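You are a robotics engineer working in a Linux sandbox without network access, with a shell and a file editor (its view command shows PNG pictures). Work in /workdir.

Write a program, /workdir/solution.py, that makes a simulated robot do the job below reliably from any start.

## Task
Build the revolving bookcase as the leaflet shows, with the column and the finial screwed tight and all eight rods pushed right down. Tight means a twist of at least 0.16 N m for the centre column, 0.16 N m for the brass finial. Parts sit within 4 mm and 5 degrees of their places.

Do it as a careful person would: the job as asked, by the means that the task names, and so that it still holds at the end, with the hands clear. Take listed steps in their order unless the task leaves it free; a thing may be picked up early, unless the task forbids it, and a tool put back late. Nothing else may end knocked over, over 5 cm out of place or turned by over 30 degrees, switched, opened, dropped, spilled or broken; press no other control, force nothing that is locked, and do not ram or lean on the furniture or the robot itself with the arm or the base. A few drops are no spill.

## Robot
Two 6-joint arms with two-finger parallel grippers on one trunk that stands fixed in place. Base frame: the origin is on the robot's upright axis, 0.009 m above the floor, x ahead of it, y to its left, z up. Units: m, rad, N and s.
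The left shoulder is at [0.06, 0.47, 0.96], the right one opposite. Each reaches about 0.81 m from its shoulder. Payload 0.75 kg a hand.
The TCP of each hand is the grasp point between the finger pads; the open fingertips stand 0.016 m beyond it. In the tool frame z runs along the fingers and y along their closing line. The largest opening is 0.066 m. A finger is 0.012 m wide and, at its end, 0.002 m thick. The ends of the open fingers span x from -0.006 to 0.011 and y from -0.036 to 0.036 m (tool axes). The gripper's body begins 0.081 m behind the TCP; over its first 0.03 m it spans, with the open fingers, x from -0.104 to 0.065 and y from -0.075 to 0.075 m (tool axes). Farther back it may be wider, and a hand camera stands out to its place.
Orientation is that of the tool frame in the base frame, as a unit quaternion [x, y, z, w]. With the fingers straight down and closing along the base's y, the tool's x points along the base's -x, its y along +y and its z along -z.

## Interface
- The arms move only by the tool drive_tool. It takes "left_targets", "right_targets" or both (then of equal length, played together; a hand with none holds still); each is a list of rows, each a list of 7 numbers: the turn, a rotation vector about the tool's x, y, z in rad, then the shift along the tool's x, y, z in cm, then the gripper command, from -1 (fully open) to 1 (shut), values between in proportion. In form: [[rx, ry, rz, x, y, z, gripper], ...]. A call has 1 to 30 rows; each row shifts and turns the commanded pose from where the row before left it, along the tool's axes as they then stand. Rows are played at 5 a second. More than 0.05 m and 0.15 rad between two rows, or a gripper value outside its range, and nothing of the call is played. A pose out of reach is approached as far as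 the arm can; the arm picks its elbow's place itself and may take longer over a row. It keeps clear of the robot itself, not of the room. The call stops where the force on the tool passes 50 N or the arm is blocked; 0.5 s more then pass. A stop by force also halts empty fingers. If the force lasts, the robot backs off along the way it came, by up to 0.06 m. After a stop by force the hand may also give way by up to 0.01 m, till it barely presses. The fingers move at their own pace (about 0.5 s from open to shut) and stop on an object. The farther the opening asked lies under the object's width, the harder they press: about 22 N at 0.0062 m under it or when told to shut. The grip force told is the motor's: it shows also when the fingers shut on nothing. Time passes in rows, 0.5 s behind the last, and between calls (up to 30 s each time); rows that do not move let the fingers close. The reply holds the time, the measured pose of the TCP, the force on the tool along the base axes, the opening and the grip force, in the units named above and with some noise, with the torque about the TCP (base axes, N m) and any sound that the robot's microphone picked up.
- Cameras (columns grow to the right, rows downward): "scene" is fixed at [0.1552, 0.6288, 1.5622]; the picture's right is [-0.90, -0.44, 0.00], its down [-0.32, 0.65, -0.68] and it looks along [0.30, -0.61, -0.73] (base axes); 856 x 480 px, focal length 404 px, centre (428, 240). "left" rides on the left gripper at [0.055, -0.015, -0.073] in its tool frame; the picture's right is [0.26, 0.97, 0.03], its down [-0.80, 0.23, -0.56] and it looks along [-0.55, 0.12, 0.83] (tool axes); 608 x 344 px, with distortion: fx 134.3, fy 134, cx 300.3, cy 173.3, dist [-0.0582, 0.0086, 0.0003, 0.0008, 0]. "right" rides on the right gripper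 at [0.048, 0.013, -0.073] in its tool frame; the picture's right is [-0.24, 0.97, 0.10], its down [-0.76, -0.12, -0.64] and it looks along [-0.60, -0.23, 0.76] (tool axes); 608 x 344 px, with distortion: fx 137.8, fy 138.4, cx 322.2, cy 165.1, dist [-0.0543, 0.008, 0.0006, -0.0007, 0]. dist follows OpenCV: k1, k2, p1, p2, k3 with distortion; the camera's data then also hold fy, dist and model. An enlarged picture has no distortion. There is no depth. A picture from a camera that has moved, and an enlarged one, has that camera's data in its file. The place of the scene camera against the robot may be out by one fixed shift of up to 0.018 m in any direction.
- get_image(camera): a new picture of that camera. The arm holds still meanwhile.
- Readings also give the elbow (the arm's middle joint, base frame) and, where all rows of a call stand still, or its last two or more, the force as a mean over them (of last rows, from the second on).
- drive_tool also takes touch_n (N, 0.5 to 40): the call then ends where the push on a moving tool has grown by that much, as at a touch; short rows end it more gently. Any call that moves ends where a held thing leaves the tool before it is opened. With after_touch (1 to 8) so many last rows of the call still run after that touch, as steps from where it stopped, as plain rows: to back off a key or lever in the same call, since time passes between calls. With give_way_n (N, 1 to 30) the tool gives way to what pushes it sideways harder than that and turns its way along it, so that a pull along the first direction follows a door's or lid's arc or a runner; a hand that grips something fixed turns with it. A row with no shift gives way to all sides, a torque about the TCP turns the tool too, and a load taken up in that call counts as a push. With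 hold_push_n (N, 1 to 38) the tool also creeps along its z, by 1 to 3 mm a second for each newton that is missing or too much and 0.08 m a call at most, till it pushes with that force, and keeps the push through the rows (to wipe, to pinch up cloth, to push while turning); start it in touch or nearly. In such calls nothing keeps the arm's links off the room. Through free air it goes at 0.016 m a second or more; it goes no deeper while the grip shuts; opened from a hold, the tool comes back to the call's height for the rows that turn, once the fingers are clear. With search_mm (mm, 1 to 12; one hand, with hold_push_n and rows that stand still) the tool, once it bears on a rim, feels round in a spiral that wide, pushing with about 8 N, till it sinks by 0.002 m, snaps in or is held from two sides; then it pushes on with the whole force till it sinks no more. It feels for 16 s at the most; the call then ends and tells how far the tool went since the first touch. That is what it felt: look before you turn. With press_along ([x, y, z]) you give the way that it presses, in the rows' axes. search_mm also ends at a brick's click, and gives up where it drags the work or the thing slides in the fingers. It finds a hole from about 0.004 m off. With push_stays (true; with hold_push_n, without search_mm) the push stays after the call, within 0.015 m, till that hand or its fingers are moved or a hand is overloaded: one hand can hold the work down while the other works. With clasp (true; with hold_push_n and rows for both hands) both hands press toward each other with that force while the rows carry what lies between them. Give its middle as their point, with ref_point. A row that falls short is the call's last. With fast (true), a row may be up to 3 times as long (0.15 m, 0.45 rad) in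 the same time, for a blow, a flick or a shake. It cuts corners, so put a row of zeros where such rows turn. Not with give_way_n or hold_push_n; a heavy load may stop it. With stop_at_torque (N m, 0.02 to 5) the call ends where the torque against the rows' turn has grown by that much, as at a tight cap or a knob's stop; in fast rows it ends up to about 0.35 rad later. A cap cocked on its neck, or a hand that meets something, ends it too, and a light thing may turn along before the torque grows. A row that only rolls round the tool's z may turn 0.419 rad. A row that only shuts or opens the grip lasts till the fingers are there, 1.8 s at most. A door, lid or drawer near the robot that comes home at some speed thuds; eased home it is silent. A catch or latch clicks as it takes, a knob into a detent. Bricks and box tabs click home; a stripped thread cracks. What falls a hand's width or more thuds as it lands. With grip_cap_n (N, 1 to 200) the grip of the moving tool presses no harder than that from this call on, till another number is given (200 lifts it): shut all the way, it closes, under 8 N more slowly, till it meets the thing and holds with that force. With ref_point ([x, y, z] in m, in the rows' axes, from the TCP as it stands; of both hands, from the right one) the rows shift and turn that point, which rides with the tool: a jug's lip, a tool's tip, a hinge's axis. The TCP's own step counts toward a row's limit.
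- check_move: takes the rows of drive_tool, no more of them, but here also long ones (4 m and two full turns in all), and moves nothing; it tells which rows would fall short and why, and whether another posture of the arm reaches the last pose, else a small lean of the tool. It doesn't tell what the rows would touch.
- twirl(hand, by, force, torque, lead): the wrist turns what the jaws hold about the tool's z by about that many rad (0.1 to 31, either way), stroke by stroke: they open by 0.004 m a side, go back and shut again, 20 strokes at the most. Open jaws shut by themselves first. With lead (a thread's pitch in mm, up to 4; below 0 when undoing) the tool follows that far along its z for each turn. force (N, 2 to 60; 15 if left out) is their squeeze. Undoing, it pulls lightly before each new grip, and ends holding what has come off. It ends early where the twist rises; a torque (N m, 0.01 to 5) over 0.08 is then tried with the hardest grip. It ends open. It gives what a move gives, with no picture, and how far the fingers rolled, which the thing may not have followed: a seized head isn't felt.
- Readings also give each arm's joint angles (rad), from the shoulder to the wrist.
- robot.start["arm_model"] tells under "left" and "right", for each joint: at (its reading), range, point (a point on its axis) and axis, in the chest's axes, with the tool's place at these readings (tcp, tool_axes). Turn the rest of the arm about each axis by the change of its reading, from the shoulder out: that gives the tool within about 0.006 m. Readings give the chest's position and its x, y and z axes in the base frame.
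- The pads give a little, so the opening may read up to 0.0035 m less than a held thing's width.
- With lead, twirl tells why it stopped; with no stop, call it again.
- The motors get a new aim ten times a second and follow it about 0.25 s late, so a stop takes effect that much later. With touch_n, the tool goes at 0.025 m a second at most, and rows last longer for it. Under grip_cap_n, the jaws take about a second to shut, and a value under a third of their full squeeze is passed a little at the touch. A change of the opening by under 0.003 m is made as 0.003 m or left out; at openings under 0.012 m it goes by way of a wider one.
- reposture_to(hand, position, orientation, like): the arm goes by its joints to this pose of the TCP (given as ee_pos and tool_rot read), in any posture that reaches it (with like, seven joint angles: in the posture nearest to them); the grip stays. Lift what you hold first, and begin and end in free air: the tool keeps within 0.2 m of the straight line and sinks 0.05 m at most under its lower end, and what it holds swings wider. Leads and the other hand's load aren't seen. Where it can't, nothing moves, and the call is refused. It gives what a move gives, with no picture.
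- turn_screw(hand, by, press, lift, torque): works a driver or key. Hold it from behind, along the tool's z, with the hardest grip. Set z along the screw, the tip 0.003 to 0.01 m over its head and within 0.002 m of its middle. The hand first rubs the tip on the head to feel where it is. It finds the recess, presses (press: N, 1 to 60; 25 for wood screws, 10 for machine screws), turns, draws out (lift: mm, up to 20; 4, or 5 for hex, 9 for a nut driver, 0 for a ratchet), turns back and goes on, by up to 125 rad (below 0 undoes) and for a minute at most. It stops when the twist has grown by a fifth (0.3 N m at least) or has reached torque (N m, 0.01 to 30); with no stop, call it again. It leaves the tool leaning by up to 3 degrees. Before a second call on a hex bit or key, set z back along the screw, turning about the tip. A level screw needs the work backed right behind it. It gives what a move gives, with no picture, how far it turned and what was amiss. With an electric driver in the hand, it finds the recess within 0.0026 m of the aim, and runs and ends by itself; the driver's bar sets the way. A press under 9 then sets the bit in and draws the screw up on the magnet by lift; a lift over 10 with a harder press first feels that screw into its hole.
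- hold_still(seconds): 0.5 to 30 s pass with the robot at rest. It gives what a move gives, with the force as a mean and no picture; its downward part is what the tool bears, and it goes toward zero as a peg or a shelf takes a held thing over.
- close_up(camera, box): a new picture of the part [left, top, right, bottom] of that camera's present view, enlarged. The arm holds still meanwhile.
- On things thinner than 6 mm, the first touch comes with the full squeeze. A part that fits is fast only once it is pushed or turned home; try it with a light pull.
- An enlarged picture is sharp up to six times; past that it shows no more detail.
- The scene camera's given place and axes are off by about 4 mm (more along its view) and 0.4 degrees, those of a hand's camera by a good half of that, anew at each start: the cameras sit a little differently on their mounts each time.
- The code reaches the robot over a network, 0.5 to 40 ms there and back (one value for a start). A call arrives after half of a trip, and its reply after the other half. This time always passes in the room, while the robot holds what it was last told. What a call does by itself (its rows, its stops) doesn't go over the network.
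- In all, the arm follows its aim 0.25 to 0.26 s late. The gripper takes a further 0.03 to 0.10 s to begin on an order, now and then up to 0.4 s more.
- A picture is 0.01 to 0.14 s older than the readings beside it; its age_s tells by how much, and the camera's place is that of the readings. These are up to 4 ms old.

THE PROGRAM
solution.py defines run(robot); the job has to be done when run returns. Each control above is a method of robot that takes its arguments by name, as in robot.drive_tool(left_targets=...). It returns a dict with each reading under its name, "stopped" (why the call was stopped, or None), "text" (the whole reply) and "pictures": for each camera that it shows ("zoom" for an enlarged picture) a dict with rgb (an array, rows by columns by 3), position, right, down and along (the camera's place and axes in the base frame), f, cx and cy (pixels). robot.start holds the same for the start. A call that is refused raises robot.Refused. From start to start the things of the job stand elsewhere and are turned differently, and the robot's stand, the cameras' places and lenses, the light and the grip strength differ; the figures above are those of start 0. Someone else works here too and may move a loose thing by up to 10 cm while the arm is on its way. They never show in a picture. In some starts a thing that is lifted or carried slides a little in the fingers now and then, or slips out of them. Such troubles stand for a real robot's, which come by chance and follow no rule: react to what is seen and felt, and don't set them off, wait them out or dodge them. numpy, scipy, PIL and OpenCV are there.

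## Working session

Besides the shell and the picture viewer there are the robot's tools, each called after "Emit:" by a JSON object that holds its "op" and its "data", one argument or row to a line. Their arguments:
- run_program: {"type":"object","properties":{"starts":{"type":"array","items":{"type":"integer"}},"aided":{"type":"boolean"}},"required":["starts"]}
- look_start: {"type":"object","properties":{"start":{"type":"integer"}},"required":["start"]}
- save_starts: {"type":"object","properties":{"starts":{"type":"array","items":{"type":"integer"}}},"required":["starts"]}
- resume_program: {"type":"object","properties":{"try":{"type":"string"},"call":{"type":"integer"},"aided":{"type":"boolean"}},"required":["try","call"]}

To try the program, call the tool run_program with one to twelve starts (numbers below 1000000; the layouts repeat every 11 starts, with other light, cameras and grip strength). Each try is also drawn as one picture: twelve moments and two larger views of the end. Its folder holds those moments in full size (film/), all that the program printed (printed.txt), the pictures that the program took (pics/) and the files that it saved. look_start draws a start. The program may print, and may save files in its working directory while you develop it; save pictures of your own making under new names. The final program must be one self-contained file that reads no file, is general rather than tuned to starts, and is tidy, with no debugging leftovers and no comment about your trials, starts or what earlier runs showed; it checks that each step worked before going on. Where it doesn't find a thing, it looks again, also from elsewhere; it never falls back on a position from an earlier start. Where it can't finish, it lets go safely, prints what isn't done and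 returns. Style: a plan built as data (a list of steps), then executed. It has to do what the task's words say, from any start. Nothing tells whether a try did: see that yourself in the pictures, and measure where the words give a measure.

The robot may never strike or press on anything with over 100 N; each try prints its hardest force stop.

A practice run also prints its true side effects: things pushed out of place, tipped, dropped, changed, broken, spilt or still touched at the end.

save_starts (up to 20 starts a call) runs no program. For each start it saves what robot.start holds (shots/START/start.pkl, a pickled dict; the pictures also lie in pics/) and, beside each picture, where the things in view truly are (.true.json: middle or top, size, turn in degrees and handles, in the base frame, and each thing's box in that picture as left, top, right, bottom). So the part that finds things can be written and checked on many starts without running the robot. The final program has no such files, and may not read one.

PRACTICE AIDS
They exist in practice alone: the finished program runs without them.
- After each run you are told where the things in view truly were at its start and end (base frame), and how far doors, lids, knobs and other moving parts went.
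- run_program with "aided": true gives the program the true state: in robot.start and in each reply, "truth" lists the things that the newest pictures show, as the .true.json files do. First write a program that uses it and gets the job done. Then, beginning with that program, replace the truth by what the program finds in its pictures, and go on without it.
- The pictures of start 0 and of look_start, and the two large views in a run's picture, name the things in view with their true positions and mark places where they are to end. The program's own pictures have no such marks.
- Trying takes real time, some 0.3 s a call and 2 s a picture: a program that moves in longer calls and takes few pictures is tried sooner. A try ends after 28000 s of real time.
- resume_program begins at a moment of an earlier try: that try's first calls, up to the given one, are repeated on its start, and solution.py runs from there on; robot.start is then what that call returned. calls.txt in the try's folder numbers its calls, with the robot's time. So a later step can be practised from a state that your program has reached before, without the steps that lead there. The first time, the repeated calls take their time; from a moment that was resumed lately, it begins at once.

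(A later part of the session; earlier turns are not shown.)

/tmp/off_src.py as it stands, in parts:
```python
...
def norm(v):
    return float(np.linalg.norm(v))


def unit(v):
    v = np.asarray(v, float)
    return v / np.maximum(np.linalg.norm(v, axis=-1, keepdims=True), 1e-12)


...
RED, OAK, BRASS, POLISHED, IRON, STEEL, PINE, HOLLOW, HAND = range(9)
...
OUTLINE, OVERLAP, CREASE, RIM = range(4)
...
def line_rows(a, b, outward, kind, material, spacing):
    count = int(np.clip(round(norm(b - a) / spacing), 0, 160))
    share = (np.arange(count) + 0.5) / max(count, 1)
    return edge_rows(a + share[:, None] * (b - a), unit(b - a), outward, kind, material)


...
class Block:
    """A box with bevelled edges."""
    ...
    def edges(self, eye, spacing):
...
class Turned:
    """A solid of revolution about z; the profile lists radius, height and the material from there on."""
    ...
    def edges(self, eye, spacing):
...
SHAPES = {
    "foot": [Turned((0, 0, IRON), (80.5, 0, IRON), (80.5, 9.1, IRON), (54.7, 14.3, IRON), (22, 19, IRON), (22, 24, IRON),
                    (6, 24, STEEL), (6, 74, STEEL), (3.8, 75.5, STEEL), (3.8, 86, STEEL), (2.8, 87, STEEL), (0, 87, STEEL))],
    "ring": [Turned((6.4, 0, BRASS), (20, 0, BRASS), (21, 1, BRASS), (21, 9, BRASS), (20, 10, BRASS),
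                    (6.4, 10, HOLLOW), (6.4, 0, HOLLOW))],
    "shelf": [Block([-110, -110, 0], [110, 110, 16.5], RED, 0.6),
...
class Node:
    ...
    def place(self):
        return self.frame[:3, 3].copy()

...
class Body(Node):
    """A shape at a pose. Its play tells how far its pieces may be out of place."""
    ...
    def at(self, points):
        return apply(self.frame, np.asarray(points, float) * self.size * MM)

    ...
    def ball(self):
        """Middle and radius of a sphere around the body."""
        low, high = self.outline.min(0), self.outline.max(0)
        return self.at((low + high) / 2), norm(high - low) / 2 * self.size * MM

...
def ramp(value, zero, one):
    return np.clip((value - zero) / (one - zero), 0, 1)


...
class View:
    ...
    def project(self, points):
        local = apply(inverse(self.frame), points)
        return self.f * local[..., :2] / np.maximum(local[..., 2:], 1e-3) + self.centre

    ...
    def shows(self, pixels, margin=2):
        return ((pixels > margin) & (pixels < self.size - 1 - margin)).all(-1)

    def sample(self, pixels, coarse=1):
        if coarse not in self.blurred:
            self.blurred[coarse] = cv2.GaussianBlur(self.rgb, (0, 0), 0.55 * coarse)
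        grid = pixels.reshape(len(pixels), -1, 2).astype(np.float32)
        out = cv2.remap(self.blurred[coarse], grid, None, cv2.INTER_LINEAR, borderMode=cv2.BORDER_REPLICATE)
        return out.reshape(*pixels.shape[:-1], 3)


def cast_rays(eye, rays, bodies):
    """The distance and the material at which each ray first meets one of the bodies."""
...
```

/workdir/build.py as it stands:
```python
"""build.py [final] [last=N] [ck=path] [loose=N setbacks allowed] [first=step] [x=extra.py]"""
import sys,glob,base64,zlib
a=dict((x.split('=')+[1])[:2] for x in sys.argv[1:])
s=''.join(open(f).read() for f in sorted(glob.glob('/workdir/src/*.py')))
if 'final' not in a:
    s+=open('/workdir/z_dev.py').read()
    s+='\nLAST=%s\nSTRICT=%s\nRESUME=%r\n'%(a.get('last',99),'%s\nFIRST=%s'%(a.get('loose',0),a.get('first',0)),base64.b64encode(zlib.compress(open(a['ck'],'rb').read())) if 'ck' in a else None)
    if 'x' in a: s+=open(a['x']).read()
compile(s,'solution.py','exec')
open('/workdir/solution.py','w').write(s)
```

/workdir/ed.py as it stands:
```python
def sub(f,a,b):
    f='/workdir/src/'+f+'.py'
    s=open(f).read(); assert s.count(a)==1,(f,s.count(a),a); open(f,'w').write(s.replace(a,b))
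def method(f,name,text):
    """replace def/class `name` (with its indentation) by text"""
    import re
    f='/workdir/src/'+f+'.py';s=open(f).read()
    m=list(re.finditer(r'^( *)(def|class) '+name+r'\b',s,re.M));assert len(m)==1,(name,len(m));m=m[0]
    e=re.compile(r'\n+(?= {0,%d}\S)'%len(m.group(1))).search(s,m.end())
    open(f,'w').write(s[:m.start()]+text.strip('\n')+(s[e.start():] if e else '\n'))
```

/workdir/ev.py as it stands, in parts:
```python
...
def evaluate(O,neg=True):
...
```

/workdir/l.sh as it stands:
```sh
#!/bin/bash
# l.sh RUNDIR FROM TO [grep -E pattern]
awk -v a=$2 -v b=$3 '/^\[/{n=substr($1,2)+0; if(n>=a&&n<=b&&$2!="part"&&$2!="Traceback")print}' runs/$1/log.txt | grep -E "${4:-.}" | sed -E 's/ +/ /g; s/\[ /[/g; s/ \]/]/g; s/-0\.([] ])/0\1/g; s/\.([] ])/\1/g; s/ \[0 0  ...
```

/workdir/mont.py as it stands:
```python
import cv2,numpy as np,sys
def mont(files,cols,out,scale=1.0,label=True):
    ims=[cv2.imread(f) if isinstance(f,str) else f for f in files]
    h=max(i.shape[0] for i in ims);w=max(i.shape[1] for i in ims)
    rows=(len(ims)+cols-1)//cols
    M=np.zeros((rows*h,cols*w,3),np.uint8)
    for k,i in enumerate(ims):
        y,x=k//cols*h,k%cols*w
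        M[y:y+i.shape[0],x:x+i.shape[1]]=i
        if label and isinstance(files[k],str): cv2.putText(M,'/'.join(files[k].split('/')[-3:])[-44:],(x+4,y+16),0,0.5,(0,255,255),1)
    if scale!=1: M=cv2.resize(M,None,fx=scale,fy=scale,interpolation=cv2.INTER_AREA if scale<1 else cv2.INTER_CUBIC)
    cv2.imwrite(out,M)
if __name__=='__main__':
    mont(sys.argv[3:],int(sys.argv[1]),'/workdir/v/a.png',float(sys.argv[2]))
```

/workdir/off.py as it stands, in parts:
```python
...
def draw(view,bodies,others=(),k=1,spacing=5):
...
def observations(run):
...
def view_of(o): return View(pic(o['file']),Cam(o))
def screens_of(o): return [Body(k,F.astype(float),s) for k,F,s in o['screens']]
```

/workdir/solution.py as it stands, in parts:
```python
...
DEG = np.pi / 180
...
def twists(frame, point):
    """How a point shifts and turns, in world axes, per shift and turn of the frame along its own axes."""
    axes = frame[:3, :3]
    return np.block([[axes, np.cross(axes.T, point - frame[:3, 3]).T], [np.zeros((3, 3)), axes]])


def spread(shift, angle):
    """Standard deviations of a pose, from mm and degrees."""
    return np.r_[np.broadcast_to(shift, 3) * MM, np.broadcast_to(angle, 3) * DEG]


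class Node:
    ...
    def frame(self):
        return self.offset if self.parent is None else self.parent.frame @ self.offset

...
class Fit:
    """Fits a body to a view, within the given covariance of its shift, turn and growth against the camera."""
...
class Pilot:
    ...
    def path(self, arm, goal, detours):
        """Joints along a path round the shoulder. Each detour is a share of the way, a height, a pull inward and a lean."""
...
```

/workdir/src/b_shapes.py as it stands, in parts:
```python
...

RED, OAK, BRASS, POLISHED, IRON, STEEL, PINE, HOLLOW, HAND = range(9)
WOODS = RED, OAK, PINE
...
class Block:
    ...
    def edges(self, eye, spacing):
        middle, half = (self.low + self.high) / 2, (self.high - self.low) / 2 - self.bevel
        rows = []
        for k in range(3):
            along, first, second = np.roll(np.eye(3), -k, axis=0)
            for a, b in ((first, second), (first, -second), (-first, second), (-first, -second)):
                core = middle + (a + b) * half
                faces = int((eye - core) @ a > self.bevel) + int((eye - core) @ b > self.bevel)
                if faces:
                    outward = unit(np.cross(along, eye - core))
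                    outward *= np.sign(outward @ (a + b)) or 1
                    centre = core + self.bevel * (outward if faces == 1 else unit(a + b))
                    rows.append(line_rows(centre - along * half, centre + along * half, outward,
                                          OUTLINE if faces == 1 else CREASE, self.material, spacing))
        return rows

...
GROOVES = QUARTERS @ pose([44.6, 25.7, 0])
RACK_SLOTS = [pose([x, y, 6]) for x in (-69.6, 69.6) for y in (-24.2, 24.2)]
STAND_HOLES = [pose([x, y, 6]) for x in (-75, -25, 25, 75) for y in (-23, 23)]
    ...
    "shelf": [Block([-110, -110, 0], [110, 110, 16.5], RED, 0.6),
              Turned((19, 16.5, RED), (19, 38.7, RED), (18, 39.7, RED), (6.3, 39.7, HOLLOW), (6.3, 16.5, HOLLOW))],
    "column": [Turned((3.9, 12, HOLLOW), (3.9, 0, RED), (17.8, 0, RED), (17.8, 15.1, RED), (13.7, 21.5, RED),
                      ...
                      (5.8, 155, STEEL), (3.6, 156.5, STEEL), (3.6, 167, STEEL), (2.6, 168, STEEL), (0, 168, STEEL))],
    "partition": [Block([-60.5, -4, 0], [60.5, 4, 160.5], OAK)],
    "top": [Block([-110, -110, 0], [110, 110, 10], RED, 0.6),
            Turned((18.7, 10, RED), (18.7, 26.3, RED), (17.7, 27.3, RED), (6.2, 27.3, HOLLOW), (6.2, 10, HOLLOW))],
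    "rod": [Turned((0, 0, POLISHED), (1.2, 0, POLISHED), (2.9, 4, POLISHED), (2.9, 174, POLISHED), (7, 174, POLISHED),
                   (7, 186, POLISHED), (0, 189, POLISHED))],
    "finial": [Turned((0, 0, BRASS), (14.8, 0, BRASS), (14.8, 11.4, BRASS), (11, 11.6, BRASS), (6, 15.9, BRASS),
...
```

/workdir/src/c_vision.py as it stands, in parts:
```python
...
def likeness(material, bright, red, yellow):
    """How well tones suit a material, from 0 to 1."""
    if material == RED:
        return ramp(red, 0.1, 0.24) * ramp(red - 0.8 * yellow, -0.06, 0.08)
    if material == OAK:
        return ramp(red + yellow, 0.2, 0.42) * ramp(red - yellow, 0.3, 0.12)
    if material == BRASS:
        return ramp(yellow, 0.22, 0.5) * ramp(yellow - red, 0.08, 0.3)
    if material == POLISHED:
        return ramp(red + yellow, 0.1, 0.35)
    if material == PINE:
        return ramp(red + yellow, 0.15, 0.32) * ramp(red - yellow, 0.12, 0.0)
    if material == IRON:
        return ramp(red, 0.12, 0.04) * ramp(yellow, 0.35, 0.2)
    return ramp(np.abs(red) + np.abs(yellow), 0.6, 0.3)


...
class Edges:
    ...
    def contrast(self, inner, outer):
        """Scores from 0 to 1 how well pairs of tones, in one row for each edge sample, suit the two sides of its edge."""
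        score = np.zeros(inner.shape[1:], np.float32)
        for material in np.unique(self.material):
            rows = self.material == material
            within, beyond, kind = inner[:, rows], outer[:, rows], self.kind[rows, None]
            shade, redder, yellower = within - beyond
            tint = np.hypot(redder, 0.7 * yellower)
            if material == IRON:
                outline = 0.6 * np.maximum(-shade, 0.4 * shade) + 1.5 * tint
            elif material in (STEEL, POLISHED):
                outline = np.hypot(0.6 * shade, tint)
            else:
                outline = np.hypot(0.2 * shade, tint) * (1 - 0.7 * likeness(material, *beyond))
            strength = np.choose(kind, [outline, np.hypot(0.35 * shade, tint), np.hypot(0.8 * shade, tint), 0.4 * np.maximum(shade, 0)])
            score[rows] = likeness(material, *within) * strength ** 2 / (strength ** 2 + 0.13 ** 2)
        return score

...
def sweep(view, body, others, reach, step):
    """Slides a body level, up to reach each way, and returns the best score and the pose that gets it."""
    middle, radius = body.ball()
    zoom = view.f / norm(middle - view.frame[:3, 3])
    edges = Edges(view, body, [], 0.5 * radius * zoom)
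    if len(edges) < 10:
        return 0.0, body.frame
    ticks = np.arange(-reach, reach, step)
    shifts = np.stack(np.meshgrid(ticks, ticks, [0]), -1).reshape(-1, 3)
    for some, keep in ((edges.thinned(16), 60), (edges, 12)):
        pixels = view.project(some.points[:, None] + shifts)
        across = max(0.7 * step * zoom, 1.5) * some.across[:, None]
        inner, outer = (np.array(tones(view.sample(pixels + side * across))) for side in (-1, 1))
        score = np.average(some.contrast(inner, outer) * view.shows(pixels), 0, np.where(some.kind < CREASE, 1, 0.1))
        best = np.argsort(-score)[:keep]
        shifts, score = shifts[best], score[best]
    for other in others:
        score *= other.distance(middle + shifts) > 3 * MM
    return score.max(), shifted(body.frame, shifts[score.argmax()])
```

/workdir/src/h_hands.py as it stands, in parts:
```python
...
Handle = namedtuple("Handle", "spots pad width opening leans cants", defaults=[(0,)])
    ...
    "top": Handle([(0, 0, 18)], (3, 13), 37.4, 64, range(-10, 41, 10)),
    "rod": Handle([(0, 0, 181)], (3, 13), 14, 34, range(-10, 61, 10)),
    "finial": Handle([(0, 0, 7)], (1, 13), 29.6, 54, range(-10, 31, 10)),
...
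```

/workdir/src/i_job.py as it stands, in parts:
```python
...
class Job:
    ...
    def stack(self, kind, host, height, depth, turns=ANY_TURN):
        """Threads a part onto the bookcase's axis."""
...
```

```bash
cd /workdir; ./l.sh 028_start11 780 4000 'STEP|SETB|revolve|take|sink|YIE|press|release|examined' | cut -c1-110 | head -120
```

```text
[790] sink False {'swinging': True} miss [2.6 -2.2 -1] push 0 [-1, 0, 2, 0, 2, 4, 8] F [-1.9 1.3 7.8]
[794] release at [-.4 .8 -.7] tilt 1.1
[802] STEP 12 partitions upright t 1297 cpu 15
[803] examined partition [25.7 -44.6 8] tilt .1
[804] examined partition [44.6 25.8 7.8] tilt .5
[806] examined partition [-25.6 44.5 6] tilt .8
[807] examined partition [-44.7 -25.6 7.7] tilt .2
[807] STEP 13 top board on the pin t 1297 cpu 15
[807] take top [333 -346.9 731.2] right .41 dir [0 -34 -94] [0 1.6 30.8]
[853] sink True {'swinging': True} miss [1 -1.3 1] push -3 [-3, -2, -3] F [-1.4 -2.8 -3.2]
[858] sink False {} miss [-.3 -1.1 -3.2] push -3 [0, -1, -1, 0, 8] F [-1.2 -3.2 7.5]
[862] release at [.3 .3 1.3] tilt .1
[870] examined top [0 .1 131] tilt .2
[870] STEP 14 rod 1 pushed down t 1397 cpu 17
[870] take rod [535.4 -359.5 737.1] right .24 dir [-24 -24 -94] [1.2 1.2 189.5]
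[910] sink True {'swinging': True} miss [2.4 2.6 .9] push 0 [-1, 0, 2, -1, 0] F [-.8 -1.5 -.7]
[931] sink True {'swinging': True} miss [3.2 2.2 -.1] push -0 [0, -1, 1, 1, 2, 4] F [.1 -1 4.1]
[936] press [12] moved [-1.5 .7 -.8] F [.9 .5 12.6] twist .01
[940] release at [-.6 -.5 -2.2] tilt 1.3
[952] examined rod [98.2 -98.2 6.5] tilt .5
[952] STEP 15 rod 2 pushed down t 1500 cpu 20
[952] take rod [524.7 -312.8 737] right .28 dir [17 -30 -94] [-.8 1.4 189.4]
[992] sink True {'swinging': True} miss [1.7 -1.7 5.8] push 0 [1, 0, 1, 1, 0, -2] F [-2.2 -4.7 -3.1]
[1018] sink False {'swinging': True} miss [3.2 -.5 -2.6] push -2 [0, 0, 1, 1, 4] F [-1.5 -2.6 3.6]
[1023] press [12] moved [-.9 .1 -2] F [.7 .8 11.3] twist -.02
[1027] release at [-1.4 -2.7 -1.2] tilt 2.3
[1037] examined rod [57.1 -98.3 5.9] tilt .2
[1037] STEP 16 rod 3 pushed down t 1606 cpu 23
[1037] revolve -90
[1037] take rod [234.1 17.6 772] left .78 dir [0 0 -100] [-2.6 -1.5 189.2]
[1058] take rod [546.5 -406.5 737] right .27 dir [-9 -33 -94] [.4 1.6 189.4]
[1102] sink True {'swinging': True} miss [1.6 5.1 1.5] push 1 [-1, 1, 0, 1] F [1 2.5 2]
[1122] sink False {'swinging': True} miss [1.3 2.2 -2.8] push 0 [-1, 0, 0, 2, 4, 6] F [.5 -.4 6]
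[1127] press [12] moved [.6 -1.4 -3.1] F [3.2 3.5 13.2] twist .05
[1131] release at [1.4 -5 -2.1] tilt .9
[1140] examined rod [98.2 57.1 6] tilt .1
[1140] STEP 17 rod 4 pushed down t 1760 cpu 27
[1140] take rod [513.7 -266 736.9] right .2 dir [9 -33 -94] [-.4 1.6 189.4]
[1179] sink True {'swinging': True} miss [-1.1 -.4 0] push -3 [-2, 1, 2, -1, 0] F [-1.2 -1.9 -.7]
[1200] YIELDS [-8.8 -5.3 -1.8]
[1204] sink False {'swinging': True} miss [8.1 -.2 -11.5] push 1 [1, 3, 3, 6] F [-5.6 -3.1 6.3]
[1224] sink False {'swinging': True} miss [2.1 -6.3 -12.7] push -3 [-1, 0, 2, 4] F [-4.8 -3 3.6]
[1248] sink True {'swinging': True} miss [1.7 -1.3 .2] push -1 [-1, -1, 0, -1, 2, 3, 5] F [-1.6 -1.5 4.6]
[1253] press [12] moved [-.4 .2 -.8] F [-1 -1.2 11.6] twist .02
[1257] release at [-1.2 2.9 -1.9] tilt 1.2
[1269] examined rod [98.2 98.3 6] tilt .2
[1269] STEP 18 rod 5 pushed down t 1909 cpu 32
[1269] revolve -91
[1269] take rod [235 15.1 772.2] left .76 dir [0 0 -100] [-2.9 .8 189.1]
[1289] take rod [579 -349.4 737] right .31 dir [-24 -24 -94] [1.2 1.2 189.4]
[1331] sink True {'swinging': True} miss [.1 2 2.4] push 1 [-1, -2, 1, -2] F [-1.9 -4.3 -3.1]
[1356] sink False {'swinging': True} miss [1.9 -2.7 -2.6] push -0 [-1, 0, 1, 0, 3, 6] F [-2 -3.7 6.4]
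[1361] press [12] moved [-.4 .1 -1.7] F [2 2 12.5] twist .02
[1365] release at [-.4 .7 -.6] tilt 1.3
[1377] examined rod [-57.1 98.3 6.4] tilt .2
[1377] STEP 19 rod 6 pushed down t 2076 cpu 37
[1377] take rod [568.1 -302.6 737] right .22 dir [17 -30 -94] [-.8 1.4 189.4]
[1423] sink True {'swinging': True} miss [-1.8 2.8 .2] push 0 [-1, -1, -2, 0, 2, 1] F [.3 1.2 1.5]
[1449] YIELDS [-10.2 -7.5 -.9]
[1451] sink False {'swinging': True} miss [7.3 -4.2 -16.5] push -2 [2, 4] F [-6.1 -3.3 3.3]
[1485] sink False {'swinging': True} miss [-2.1 -1.6 -9.6] push -1 [-1, 0, 0, 2, 4, 7] F [-1.8 -2.2 7.2]
[1502] sink True {'swinging': True} miss [2.5 1 -.2] push -1 [0, 0, 0, 2, 3] F [-2.2 -3.5 2.8]
[1507] press [12] moved [-.4 0 -1.2] F [.8 .8 11.1] twist .0
[1511] release at [-.8 1.9 -1.1] tilt 1.1
[1523] examined rod [-98.3 98.2 6.2] tilt .2
[1523] STEP 20 rod 7 pushed down t 2244 cpu 42
[1523] revolve -91
[1523] take rod [235.3 15.4 772.7] left .78 dir [0 0 -100] [-2.1 2.1 189.1]
[1547] take rod [589.8 -396.4 737.1] right .3 dir [-9 -33 -94] [.4 1.6 189.3]
[1584] sink True {'swinging': True} miss [1.5 -.7 -.2] push 2 [-2, 0, 1, 1] F [.4 -.9 .6]
[1608] sink False {'swinging': True} miss [3.3 -1.8 -1.1] push 1 [1, 0, 1, 3, 6, 7] F [-2.1 -2.4 7.1]
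[1613] press [12] moved [-.5 1 -1.1] F [1.5 2.6 14.1] twist .0
[1617] release at [-.9 2 -.9] tilt 1.6
[1629] examined rod [-98.4 -57.1 5.9] tilt .1
[1629] STEP 21 rod 8 pushed down t 2406 cpu 46
[1629] take rod [557.1 -255.8 736.9] right .19 dir [0 -34 -94] [0 1.6 189.3]
[1672] sink True {'swinging': True} miss [1.4 -1.4 -.4] push -1 [0, 0, -1, 1, 0] F [-.6 -1.6 -.7]
[1695] YIELDS [-9.4 -6.6 -4.6]
[1698] sink False {'swinging': True} miss [9 -1.3 -14.2] push -2 [0, 1, 4] F [-7.3 -4.3 4.2]
[1719] sink False {'swinging': True} miss [5.6 -2 -9.5] push -1 [1, 2, 3, 5] F [-7.2 -5.5 4.4]
[1740] YIELDS [-7.6 -1.9 -2.9]
[1743] sink False {'swinging': True} miss [4.4 -4.7 -12.1] push -2 [1, 2, 4] F [-9.2 -4.5 4]
[1756] YIELDS [-8 -4 -5.3]
[1760] sink False {'swinging': True} miss [5.6 -5.4 -11.1] push -2 [-2, 0, 3, 4] F [-10.1 -6.8 4.1]
[1793] sink False {'swinging': True} miss [-2 -5.7 -9.2] push -0 [1, 0, 2, 4, 7] F [-1 -1.2 6.9]
[1811] YIELDS [10.5 7.3 .3]
[1813] sink False {'swinging': True} miss [-8.8 -1.7 -11.8] push -1 [2, 5] F [6.7 .5 5.1]
[1835] YIELDS [-9 -4.9 1.4]
[1838] sink False {'swinging': True} miss [8.9 -2.3 -16.6] push 2 [3, 5, 9] F [-6.2 -4.3 8.8]
[1864] YIELDS [-10.5 -7.1 .3]
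[1866] sink False {'swinging': True} miss [8.7 -2 -20.9] push 0 [4, 5] F [-8.4 -5.8 5]
[1880] YIELDS [-11 -7.8 -2.5]
[1883] sink False {'swinging': True} miss [5.2 -4.3 -22.3] push -1 [0, 3, 4] F [-9.5 -6.3 3.5]
[1908] sink False {'swinging': True} miss [.3 7.7 -9.8] push 1 [1, 2, 0, 1, 1, 4, 7] F [-3.3 -3.4 6.5]
[1925] YIELDS [13.1 9.4 3.7]
[1927] sink False {'swinging': True} miss [-11.2 -6 -13.1] push 2 [6, 8] F [6.3 1.6 7.7]
[1953] sink False {'swinging': True} miss [-1.3 6 -.7] push -1 [1, 1, 1, 1, 3, 4, 5] F [.7 -.8 4.6]
[1958] press [12] moved [.4 -.8 -1.3] F [3.9 3.7 12.5] twist .03
[1962] release at [.4 -3.1 -2.3] tilt .2
[1973] examined rod [-98.4 -98.3 6.4] tilt .5
[1973] STEP 22 finial screwed tight t 2780 cpu 58
[1973] take finial [513.4 438.9 731.7] left .66 dir [0 0 -100] [1 .3 19.8]
[2028] sink False {'swinging': True} miss [.8 -.5 -3.5] push -1 [-1, -1, 1, 5] F [-.9 1.6 5]
[2033] press [5 .8] moved [1.1 -.6 -.4] F [5.4 -8.2 12.9] twist .03
[2034] press [5 .8] moved [.1 -1.5 -.4] F [3.9 -8.6 2.8] twist .05
[2035] press [5 .8] moved [-.9 -1.7 -.3] F [1.3 -2.7 1.4] twist .07
[2036] press [5 .8] moved [-1.5 -.1 -.2] F [-1.9 .5 4.6] twist .04
[2037] press [5 .8] moved [-1.1 .5 -1.1] F [.5 -2.4 7.9] twist .03
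[2038] press [5 .8] moved [-.5 1.3 -.6] F [-1.6 2.5 7.4] twist .05
[2039] press [-6] moved [.3 .6 .7] F [-1.1 .7 -13.6] twist .01
[2057] press [0 .8] moved [1 -.6 .2] F [1.7 -2.9 -4.9] twist .05
[2058] press [0 .8] moved [.2 -1.2 -.3] F [3.4 -4.3 -.6] twist .04
[2059] press [0 .8] moved [-.8 -1 0] F [.6 -2.3 -3.5] twist .05
[2060] press [0 .8] moved [-1 -.8 .1] F [-1.6 2.1 -3.8] twist .06
[2061] press [0 .8] moved [-1.1 .5 -.1] F [-4.3 6.2 .2] twist .04
[2062] press [0 .8] moved [-.5 .8 -.2] F [-1.8 5.2 0] twist .08
[2077] press [0 .8] moved [.4 0 -.2] F [2.2 -4.3 -2.7] twist .01
[2078] press [0 .8] moved [0 -.2 .2] F [2.6 -4.8 -2.7] twist .04
[2079] press [0 .8] moved [-.2 -.3 -.2] F [2.3 -2.8 -.8] twist .07
[2080] press [0 .8] moved [-.3 -.6 -.3] F [1.7 -2.9 -3.9] twist .0
```

```bash
cd /workdir; ls -l --time-style=full-iso runs/028_start11/{solution.py,ck0558.pkl,ck0870.pkl,ck1973.pkl,log.txt,film.png} solution.py | awk '{print $7,$9}'; ./l.sh 028_start11 2130 4000 'press|examined|END|STATE|finial' | cut -c1-110 | tail -32; grep -A30 STATE runs/028_start11/log.txt | grep -E "finial|column|top|shelf \[.*foot|partition" | cut -c1-130; du -sh runs; df -h . | tail -1
```

```text
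07:17:44.269385800 runs/028_start11/ck0558.pkl
07:27:41.382167538 runs/028_start11/ck0870.pkl
08:24:17.607091796 runs/028_start11/ck1973.pkl
00:00:00.000000000 runs/028_start11/film.png
08:43:13.709056577 runs/028_start11/log.txt
07:17:42.996119570 runs/028_start11/solution.py
07:17:21.123740815 solution.py
[2135] obs right finial .54 (.54 n82 s.2) (.55 n82 s.2)
[2136] obs left finial .66 (.66 n174 s1.4) (.65 n174 s1.1) [0 .1 .5] [0 -.1 0]
[2139] press [0 .8] moved [.1 0 -.1] F [1.5 -1.5 .2] twist .05
[2140] press [0 .8] moved [-.1 -.4 0] F [-.1 0 0] twist .01
[2141] press [0 .8] moved [-.2 -.5 -.2] F [1.1 -2 -1.2] twist .04
[2142] press [0 .8] moved [-.4 -.4 -.2] F [-.2 -.7 -.2] twist .04
[2143] press [0 .8] moved [-.5 0 -.1] F [3.2 -4 4.9] twist .02
[2144] press [0 .8] moved [-.2 .4 -.2] F [-.6 3.7 0] twist .03
[2154] obs right finial .57 (.57 n82 s.4) (.55 n82 s.3) [0 0 -.1]
[2159] press [0 .8] moved [.6 -.3 -.1] F [1.8 -.4 1.1] twist .05
[2160] press [0 .8] moved [.4 -.8 -.3] F [.5 -1.8 -2.1] twist .03
[2161] press [0 .8] moved [-.5 -1.3 0] F [-.3 -.4 2.8] twist .04
[2162] press [0 .8] moved [-1.2 -.7 -.3] F [-1 .8 -1.8] twist .02
[2163] press [0 .8] moved [-.9 .6 .1] F [-1.6 1.4 -.5] twist .14
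[2164] press [0 .8] moved [-.6 1.2 .9] F [-4.1 6.2 -6.3] twist .09
[2174] obs right finial .63 (.63 n64 s.5) (.63 n64 s.5) [0 0 .2]
[2179] press [0 .8] moved [4.2 1.9 1.7] F [4.1 -1.8 .3] twist .23
[2180] press [0 .4] moved [1.4 -1.2 .4] F [4.6 -6.9 .2] twist .39
[2188] obs left finial .74 (.74 n161 s1.4) (.75 n164 s1.0) [-.2 0 .6]
[2188] examined finial [-.1 0 158.6] tilt .4
[2191] STATE size .9728 table 731.6 site [342.1 32 729.9]
[2191] END t 3175 cpu 67
[2191]   part shelf [344.5  33.9 766.2] yaw -23.4 tilt 0.1 on foot [ 0.4  0.1 35.4]
[2191]   part top [344.2  33.9 932.7] yaw -113.6 tilt 0.2 on column [ -0.   -0.1 131. ]
[2191]   part partition [350.1 -15.9 773.9] yaw -113.4 tilt 0.1 on shelf [ 25.7 -44.7   8. ]
[2191]   part partition [394.3  39.7 773.7] yaw -23.8 tilt 0.5 on shelf [44.6 25.8  7.8]
[2191]   part partition [338.8  83.6 772.1] yaw 66.9 tilt 0.8 on shelf [-25.7  44.5   6.1]
[2191]   part partition [294.6  28.4 773.7] yaw 156.5 tilt 0.3 on shelf [-44.8 -25.6   7.7]
[2191]   part column [343.3  33.4 805.2] yaw 2.4 tilt 0.5 on foot [-0.8 -0.4 75.5]
[2191]   part finial [344.3  34.  959.6] yaw 2.4 tilt 0.4 on column [ -0.1   0.  158.6]
2.1G	runs
/dev/vda        252G  3.6G   78G   5% /
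```

View /workdir/runs/028_start11/film.png

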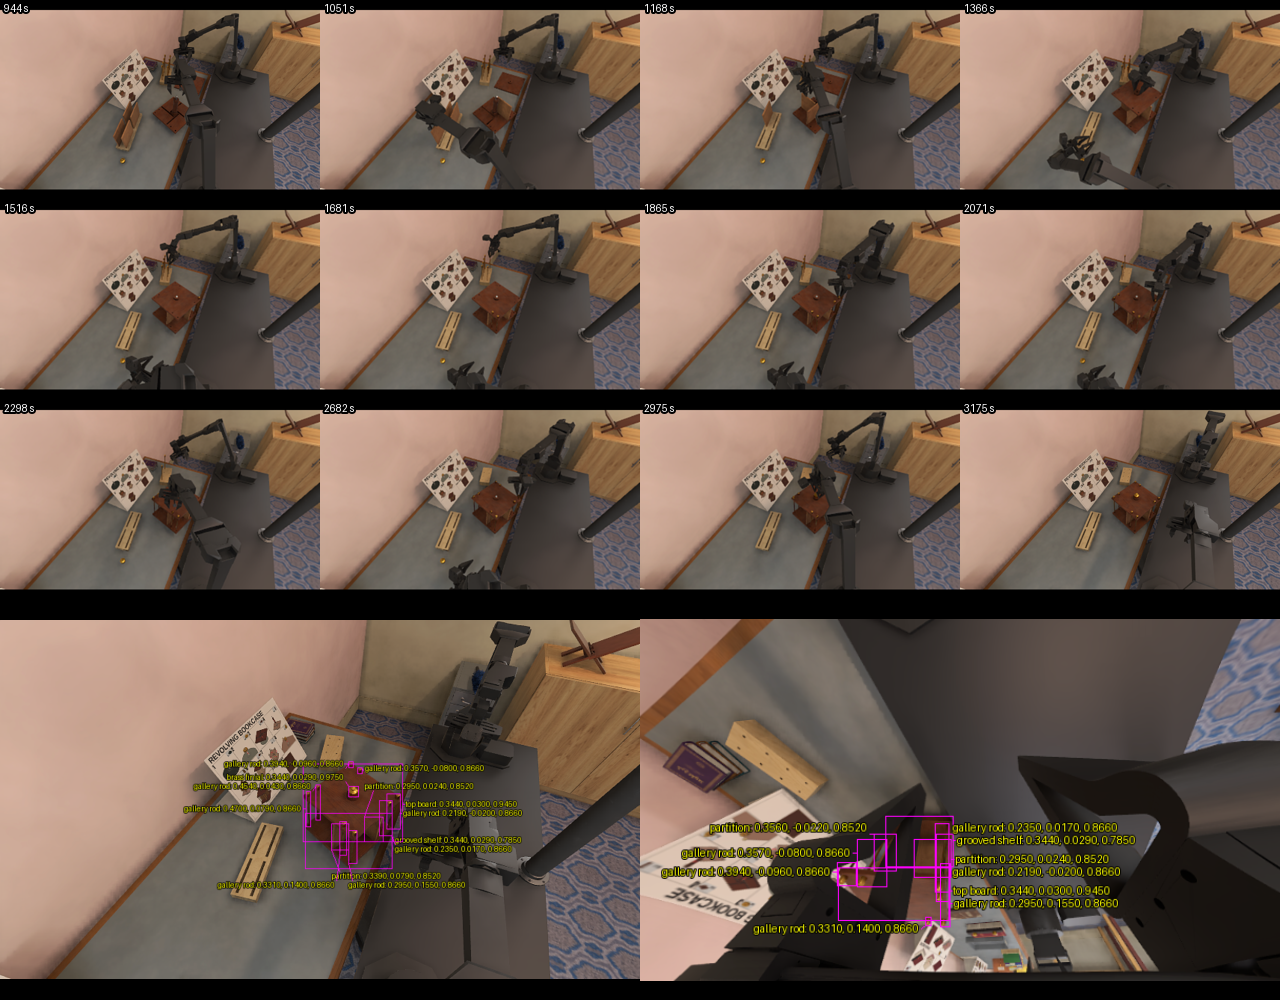

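```bash
cd /workdir && cp solution.py sol_028.py && git init -q 2>/dev/null; printf 'runs\nshots\nv\nck\n*.png\n' > .gitignore; git add -A src z_dev.py build.py >/dev/null 2>&1; git -c user.name=a -c user.email=a@b commit -qm "first full build" 2>&1 | tail -1
cat > t8.py <<'E'
from off import *
import re
for run in ('025_start11','028_start11'):
    C=[l.split() for l in open(f'runs/{run}/calls.txt')];C={int(c[0]):(float(c[1]),c[3]) for c in C if c[0].isdigit()}
    M={int(f[-8:-4]):os.path.getmtime(f) for f in glob.glob(f'runs/{run}/o[0-9]*.jpg')};N=sorted(M)
    for a,b in ((0,300),(300,560),(560,870),(870,1300),(1300,1970),(1970,2200)):
        n=[x for x in N if a<=x<b and x in C]
        if len(n)<30: continue
        A=np.array([[C[y][0]-C[x][0],sum(C[k][1]=='close_up' for k in range(x+1,y+1)),sum(C[k][1]!='close_up' for k in range(x+1,y+1))] for x,y in zip(n,n[1:])]);t=np.diff([M[x] for x in n])
        print(run,a,b,'real',round(t.sum()),'sim,pics,drives',A.sum(0),np.linalg.lstsq(A,t,rcond=None)[0])
O=observations('028_start11')
for o in [o for o in O if o['cam']=='scene' and o['part'].kind=='shelf' and o['n']>800][::2]:
    v,S=view_of(o),screens_of(o)+[o['part']];r=[]
    for b in [b for b in S if b.kind=='partition']:
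        root=np.zeros((7,7));root[:6,:6]=twists(b.frame,b.place)*spread(.7,[3,.3,.5])
        f=Fit(v,b,[x for x in S if x is not b],root@root.T);r.append('%5.1f'%(np.arcsin(f.found.frame[2,1])/DEG) if f.count>14 and f.support>.6 else '    .')
    print(o['n'],*r,end=' |')
E
timeout 300 python3 t8.py
```

```text
bash: line 267: git: command not found
025_start11 0 300 real 360 sim,pics,drives [472.6 128.  161. ] [0.48 0.33 0.58]
025_start11 300 560 real 409 sim,pics,drives [450.2  81.  177. ] [0.85 0.16 0.09]
028_start11 560 870 real 591 sim,pics,drives [445.6 126.  182. ] [0.69 0.48 1.4 ]
028_start11 870 1300 real 1119 sim,pics,drives [584.5 187.  241. ] [0.44 0.35 3.42]
028_start11 1300 1970 real 2230 sim,pics,drives [775. 268. 388.] [0.41 0.73 4.42]
028_start11 1970 2200 real 1129 sim,pics,drives [379.8  76.  142. ] [ 3.52 -0.12 -1.07]
802   0.3   0.0  -0.1   0.2 |918   0.5     .     .   0.2 |1001   0.6     .     .     . |1056   0.0     .     .     . |1137   0.0     .     .     . |1213   0.4     .     .     . |1266  -4.6     .     .     . |1339     .  -0.1  -1.2     . |1431     .   0.1     .     . |1492     .   0.1  -0.6     . |1545     .     .   0.4     . |1626     .     .   0.5   0.1 |1705     .     .   0.5   0.2 |1750     .     .   0.4  -0.0 |1800     .     .   0.3  -0.1 |1849     .     .   0.3   0.1 |1893     .     .   0.4   0.2 |1939     .     .   0.4  -0.1 |1998     .     .   0.4     . |2046     .     .   0.4     . |2089     .     .   0.4     . |2132     .     .   0.4     . |2171     .     .   0.4     . |
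```

```bash
cd /workdir && mkdir -p bak && cp -r src bak/src_028 && cat > t8.py <<'E'
from off import *
O=observations('028_start11')
L=[]
for o in O:
    if o['cam']=='scene' or o['n']<950: continue
    v=None;F=o['frame']
    for b in screens_of(o)+[o['part']]:
        if b.kind=='rod' and .768<b.place[2]<.775:
            h=b.at([0,0,175]);d=h-F[:3,3]
            if abs(d[2])/norm(d)<.25:
                v=v or view_of(o);p=v.project(h)
                if v.shows(p,30) and not cast_rays(F[:3,3],unit(d)[None],[x for x in screens_of(o) if x.kind!='rod'])[0][0]<norm(d)-.02: L.append((o['f']/norm(d),o['n'],p,v,round(np.degrees(d[2]/norm(d)))))
L.sort(key=lambda x:-x[0]);ims=[];seen=[]
for z,n,p,v,e in L:
    if all(abs(n-m)>25 for m in seen) and len(ims)<10:
        seen.append(n);g=p+np.stack(np.meshgrid(*[np.linspace(-1,1,300)*z*.025]*2),-1);ims.append(np.clip(v.sample(g)*1.2,0,255).astype(np.uint8)[:,:,::-1].copy());print(n,round(z),e,end='; ')
mont(ims,5,'v/a.png',1)
E
timeout 300 python3 t8.py
```

```text
1650 2805 13; 1572 2721 13; 1676 2602 13; 2015 2542 -3; 2135 2540 -3; 2092 2540 -3; 2049 2516 -3; 2174 2507 -3; 1972 1889 13; 1409 1425 14; 
```

View /workdir/v/a.png

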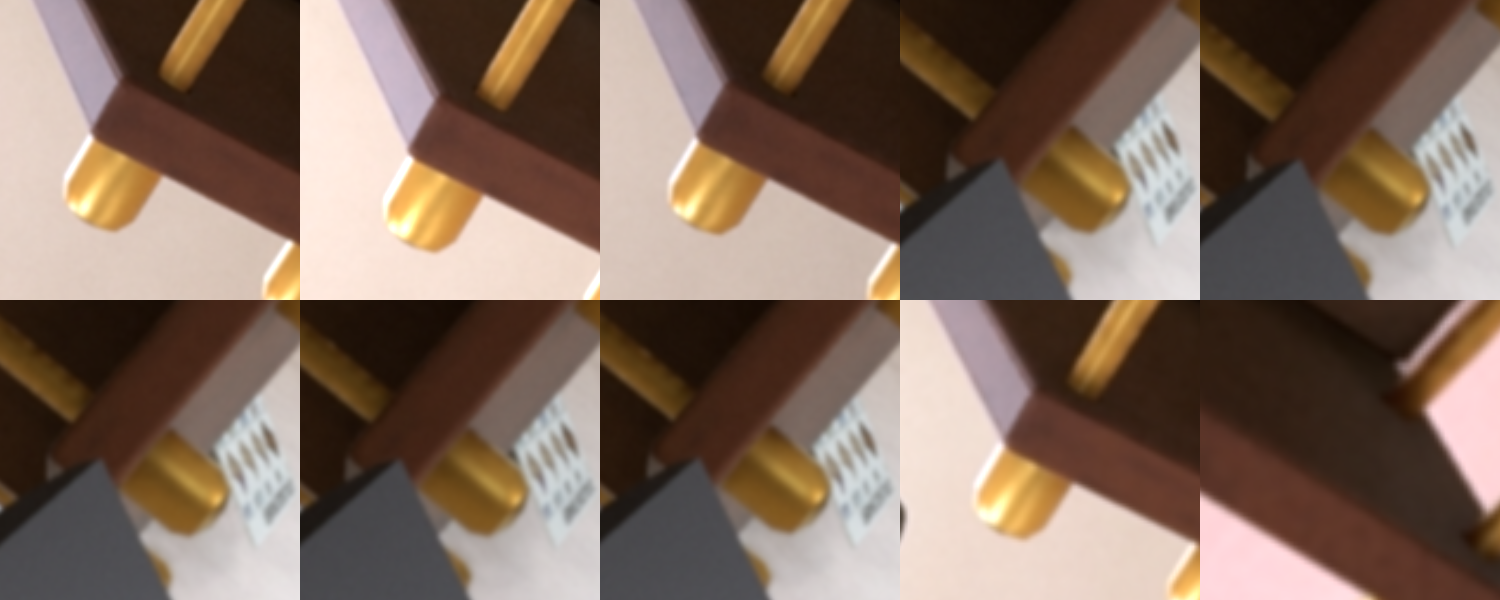

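```bash
cd /workdir && timeout 250 python3 ev.py rod,partition,top,shelf,finial 028_start11 | head -10; cat > e1.py <<'E'
from ed import *
sub('b_shapes','''(2.9, 174, POLISHED), (7, 174, POLISHED),
                   (7, 186, POLISHED), (0, 189, POLISHED))],''','''(2.9, 172.5, POLISHED), (7, 172.5, POLISHED),
                   (7, 185, POLISHED), (0, 189, POLISHED))],''')
sub('b_shapes','[Block([-60.5, -4, 0], [60.5, 4, 160.5], OAK)]','[Block([-60, -4, 0], [60, 4, 161], OAK, 0.6)]')
sub('b_shapes','(18.7, 26.3, RED), (17.7, 27.3, RED), (6.2, 27.3, HOLLOW)','(18.7, 27, RED), (17.7, 28, RED), (6.2, 28, HOLLOW)')
sub('b_shapes','(19, 38.7, RED), (18, 39.7, RED), (6.3, 39.7, HOLLOW)','(19, 39, RED), (18, 40, RED), (6.3, 40, HOLLOW)')
sub('b_shapes','for x in (-69.6, 69.6) for y in (-24.2, 24.2)','for x in (-70, 70) for y in (-24, 24)')
sub('h_hands','Handle([(0, 0, 181)]','Handle([(0, 0, 180)]')
E
python3 e1.py; echo; timeout 250 python3 ev.py rod,partition,top,shelf,finial 028_start11; cat > t8.py <<'E'
from ev import *
O=[o for o in observations('028_start11') if o['part'].kind=='finial'];evaluate(O,False);ims=[]
for o in [O[i] for i in np.linspace(0,len(O)-1,12).astype(int)]:
    v=view_of(o);b=o['fit'].found;m=b.ball()[0];z=v.f/norm(m-v.frame[:3,3]);k=300/(z*.055)
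    im=draw(v,[b],screens_of(o),k,8/k);ims.append(cv2.getRectSubPix(im,(300,300),tuple(v.project(m)*k)));print(o['cam'][0],round(o['fit'].support,2),end=' ')
mont(ims,6,'v/a.png',1)
E
timeout 100 python3 t8.py
```

```text
finial     hand  n21   [0.51 0.53 0.59 0.67] ok 0.76 | false [0.   0.32 0.39]
finial     scene n5    [0.8  0.81 0.84 0.91] ok 1.00 | false [0. 0. 0.]
partition  hand  n52   [0.53 0.73 0.86 0.94] ok 0.98 | false [0.28 0.69 1.  ]
partition  scene n16   [0.67 0.76 0.9  0.98] ok 1.00 | false [0.22 0.65 0.71]
rod        hand  n42   [0.73 0.81 0.9  0.96] ok 1.00 | false [0.03 0.67 1.  ]
rod        scene n43   [0.78 0.83 0.91 0.98] ok 1.00 | false [0.22 0.53 0.7 ]
shelf      hand  n45   [0.49 0.66 0.71 0.88] ok 0.98 | false [0.22 0.4  0.57]
shelf      scene n58   [0.78 0.8  0.84 0.88] ok 1.00 | false [0.25 0.3  0.35]
top        hand  n66   [0.44 0.45 0.7  0.89] ok 0.83 | false [0.36 0.64 0.79]
top        scene n42   [0.75 0.82 0.9  0.94] ok 1.00 | false [0.28 0.36 0.38]

finial     hand  n21   [0.51 0.53 0.59 0.67] ok 0.76 | false [0.   0.37 0.55]
finial     scene n5    [0.8  0.81 0.84 0.91] ok 1.00 | false [0. 0. 0.]
partition  hand  n52   [0.65 0.73 0.87 0.95] ok 1.00 | false [0.27 0.7  1.  ]
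partition  scene n16   [0.76 0.79 0.92 0.97] ok 1.00 | false [0.3  0.71 0.76]
rod        hand  n43   [0.7  0.81 0.91 0.97] ok 1.00 | false [0.06 0.76 0.96]
rod        scene n43   [0.78 0.84 0.92 0.98] ok 1.00 | false [0.23 0.68 0.93]
shelf      hand  n45   [0.49 0.65 0.71 0.88] ok 0.96 | false [0.2  0.38 0.63]
shelf      scene n58   [0.78 0.8  0.84 0.87] ok 1.00 | false [0.24 0.29 0.37]
top        hand  n66   [0.44 0.45 0.7  0.88] ok 0.83 | false [0.36 0.66 0.79]
top        scene n42   [0.76 0.82 0.89 0.94] ok 1.00 | false [0.28 0.34 0.46]
[('028_start11', 2113, 0.44), ('028_start11', 2173, 0.44), ('028_start11', 2048, 0.44), ('028_start11', 2134, 0.44), ('028_start11', 2000, 0.44), ('028_start11', 2153, 0.45)]
finial     hand  n21   [0.51 0.53 0.59 0.67] ok 0.76
finial     scene n5    [0.8  0.81 0.84 0.91] ok 1.00
l 0.65 l 0.51 l 0.51 l 0.65 r 0.66 s 0.84 s 0.8 r 0.56 l 0.73 r 0.55 l 0.67 l 0.74 
```

View /workdir/v/a.png

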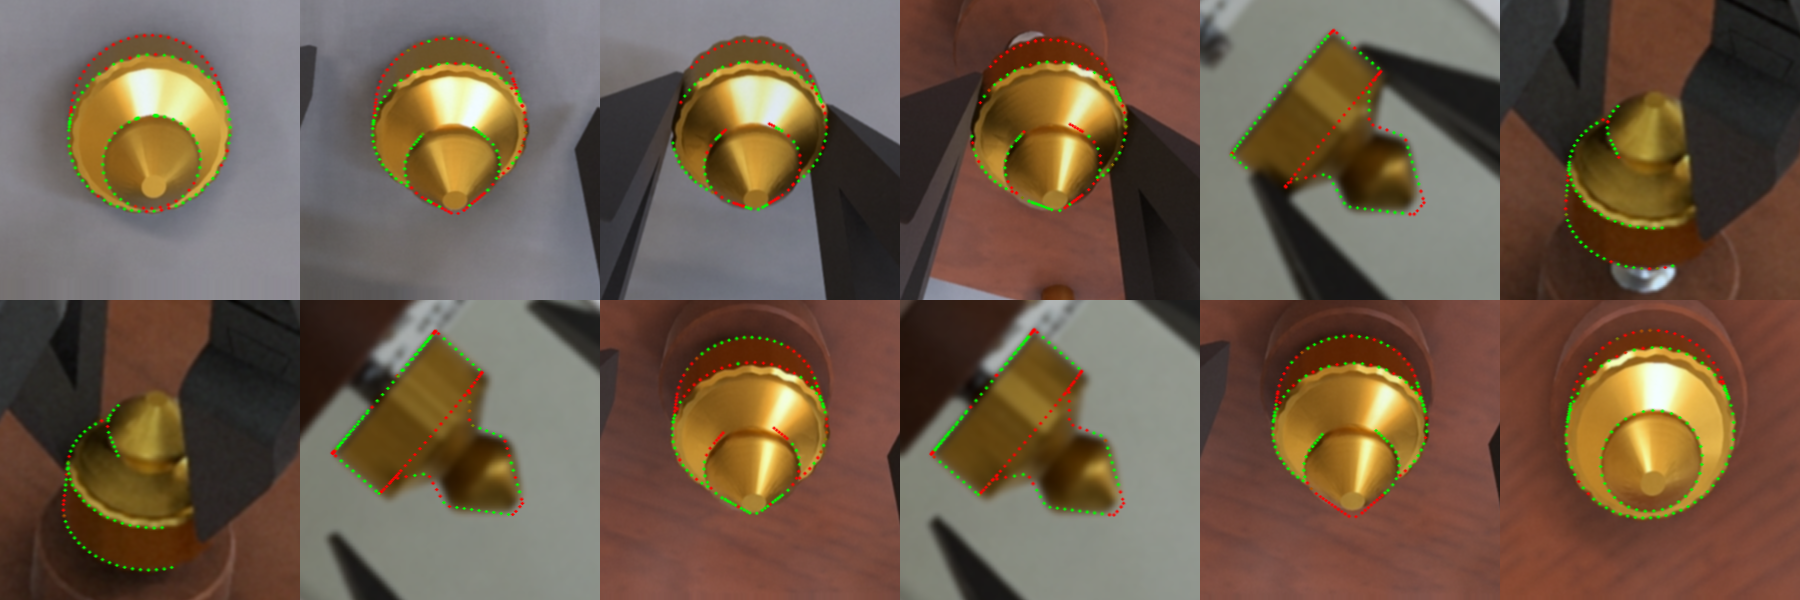

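```bash
cd /workdir && cat > e1.py <<'E'
from ed import *
sub('b_shapes','RED, OAK, BRASS, POLISHED, IRON, STEEL, PINE, HOLLOW, HAND = range(9)','RED, OAK, PINE, BRASS, POLISHED, IRON, STEEL, GLARE, HOLLOW, HAND = range(10)')
sub('b_shapes','''                faces = int((eye - core) @ a > self.bevel) + int((eye - core) @ b > self.bevel)
''','''                faces = [face for face in (a, b) if (eye - core) @ face > self.bevel]
''')
sub('b_shapes','''                    centre = core + self.bevel * (outward if faces == 1 else unit(a + b))
                    rows.append(line_rows(centre - along * half, centre + along * half, outward,
                                          OUTLINE if faces == 1 else CREASE, self.material, spacing))''','''                    kind, bulge = (OUTLINE, outward) if len(faces) == 1 else (CREASE, unit(a + b))
                    grazing = unit(eye - core) @ min(faces, key=lambda face: face @ outward) < 0.2
                    ends = core + self.bevel * bulge + np.outer([-1, 1], along * half)
                    rows.append(line_rows(*ends, outward, kind, GLARE if grazing else self.material, spacing))''')
sub('c_vision','''    return ramp(np.abs(red) + np.abs(yellow), 0.6, 0.3)''','''    return ramp(np.abs(red) + np.abs(yellow), 0.6, 0.3) if material == STEEL else 0.8''')
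sub('c_vision','(STEEL, POLISHED):','(STEEL, POLISHED, GLARE):')
sub('c_vision','''    ticks = np.arange(-reach, reach, step)
''','''    edges.material[edges.material == POLISHED] = BRASS
    ticks = np.arange(-reach, reach, step)
''')
E
python3 e1.py; timeout 250 python3 ev.py partition,top,shelf 028_start11; cat > t8.py <<'E'
from ev import *
O=[o for o in observations('028_start11') if o['part'].kind=='finial']
V=[(view_of(o),screens_of(o),o) for o in O]
def val(p,M=(POLISHED,POLISHED)):
    a,b=M
    SHAPES['finial']=[Turned((0,0,a),(p[0],0,a),(p[0],p[1],b),(p[2],p[1],b),(p[3],p[4],b),(p[5],p[6],b),(p[7],p[8],b),(0,p[8],b))]
    return np.mean([Fit(v,Body('finial',o['part'].frame,o['part'].size),S,o['cov']+np.diag(np.r_[spread(.7,.3),0]**2)).support for v,S,o in V])
p=np.array([14.5,12,13,5.5,18,8,23,2,32]);best=val(p);print(best,val(p,(BRASS,BRASS)),val(p,(POLISHED,BRASS)))
for st in (.6,.3):
    for i in range(9):
        for s in (st,-st):
            q=p.copy();q[i]+=s*(2 if i in(4,6) else 1);x=val(q)
            if x>best+.002: p,best=q,x;break
    print(p,best)
E
timeout 300 python3 t8.py
```

```text
partition  hand  n52   [0.65 0.78 0.9  0.96] ok 1.00 | false [0.38 0.72 0.91]
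partition  scene n16   [0.76 0.79 0.92 0.97] ok 1.00 | false [0.34 0.43 0.57]
shelf      hand  n45   [0.46 0.68 0.74 0.88] ok 0.96 | false [0.2  0.39 0.63]
shelf      scene n58   [0.78 0.8  0.84 0.87] ok 1.00 | false [0.25 0.29 0.36]
top        hand  n66   [0.56 0.62 0.8  0.88] ok 1.00 | false [0.37 0.62 0.78]
top        scene n42   [0.76 0.82 0.89 0.94] ok 1.00 | false [0.3  0.36 0.4 ]
[('028_start11', 1338, 0.46), ('028_start11', 1914, 0.54), ('028_start11', 1170, 0.56), ('028_start11', 1268, 0.56), ('028_start11', 1139, 0.56), ('028_start11', 1161, 0.57)]
0.7929527725468287 0.6616905298500034 0.7615628412668303
[14.5 12.6 13.6  6.1 18.   8.6 23.   1.4 31.4] 0.8846294608394337
[14.5 12.6 13.6  6.1 18.   8.6 23.   1.4 31.4] 0.8846294608394337
```

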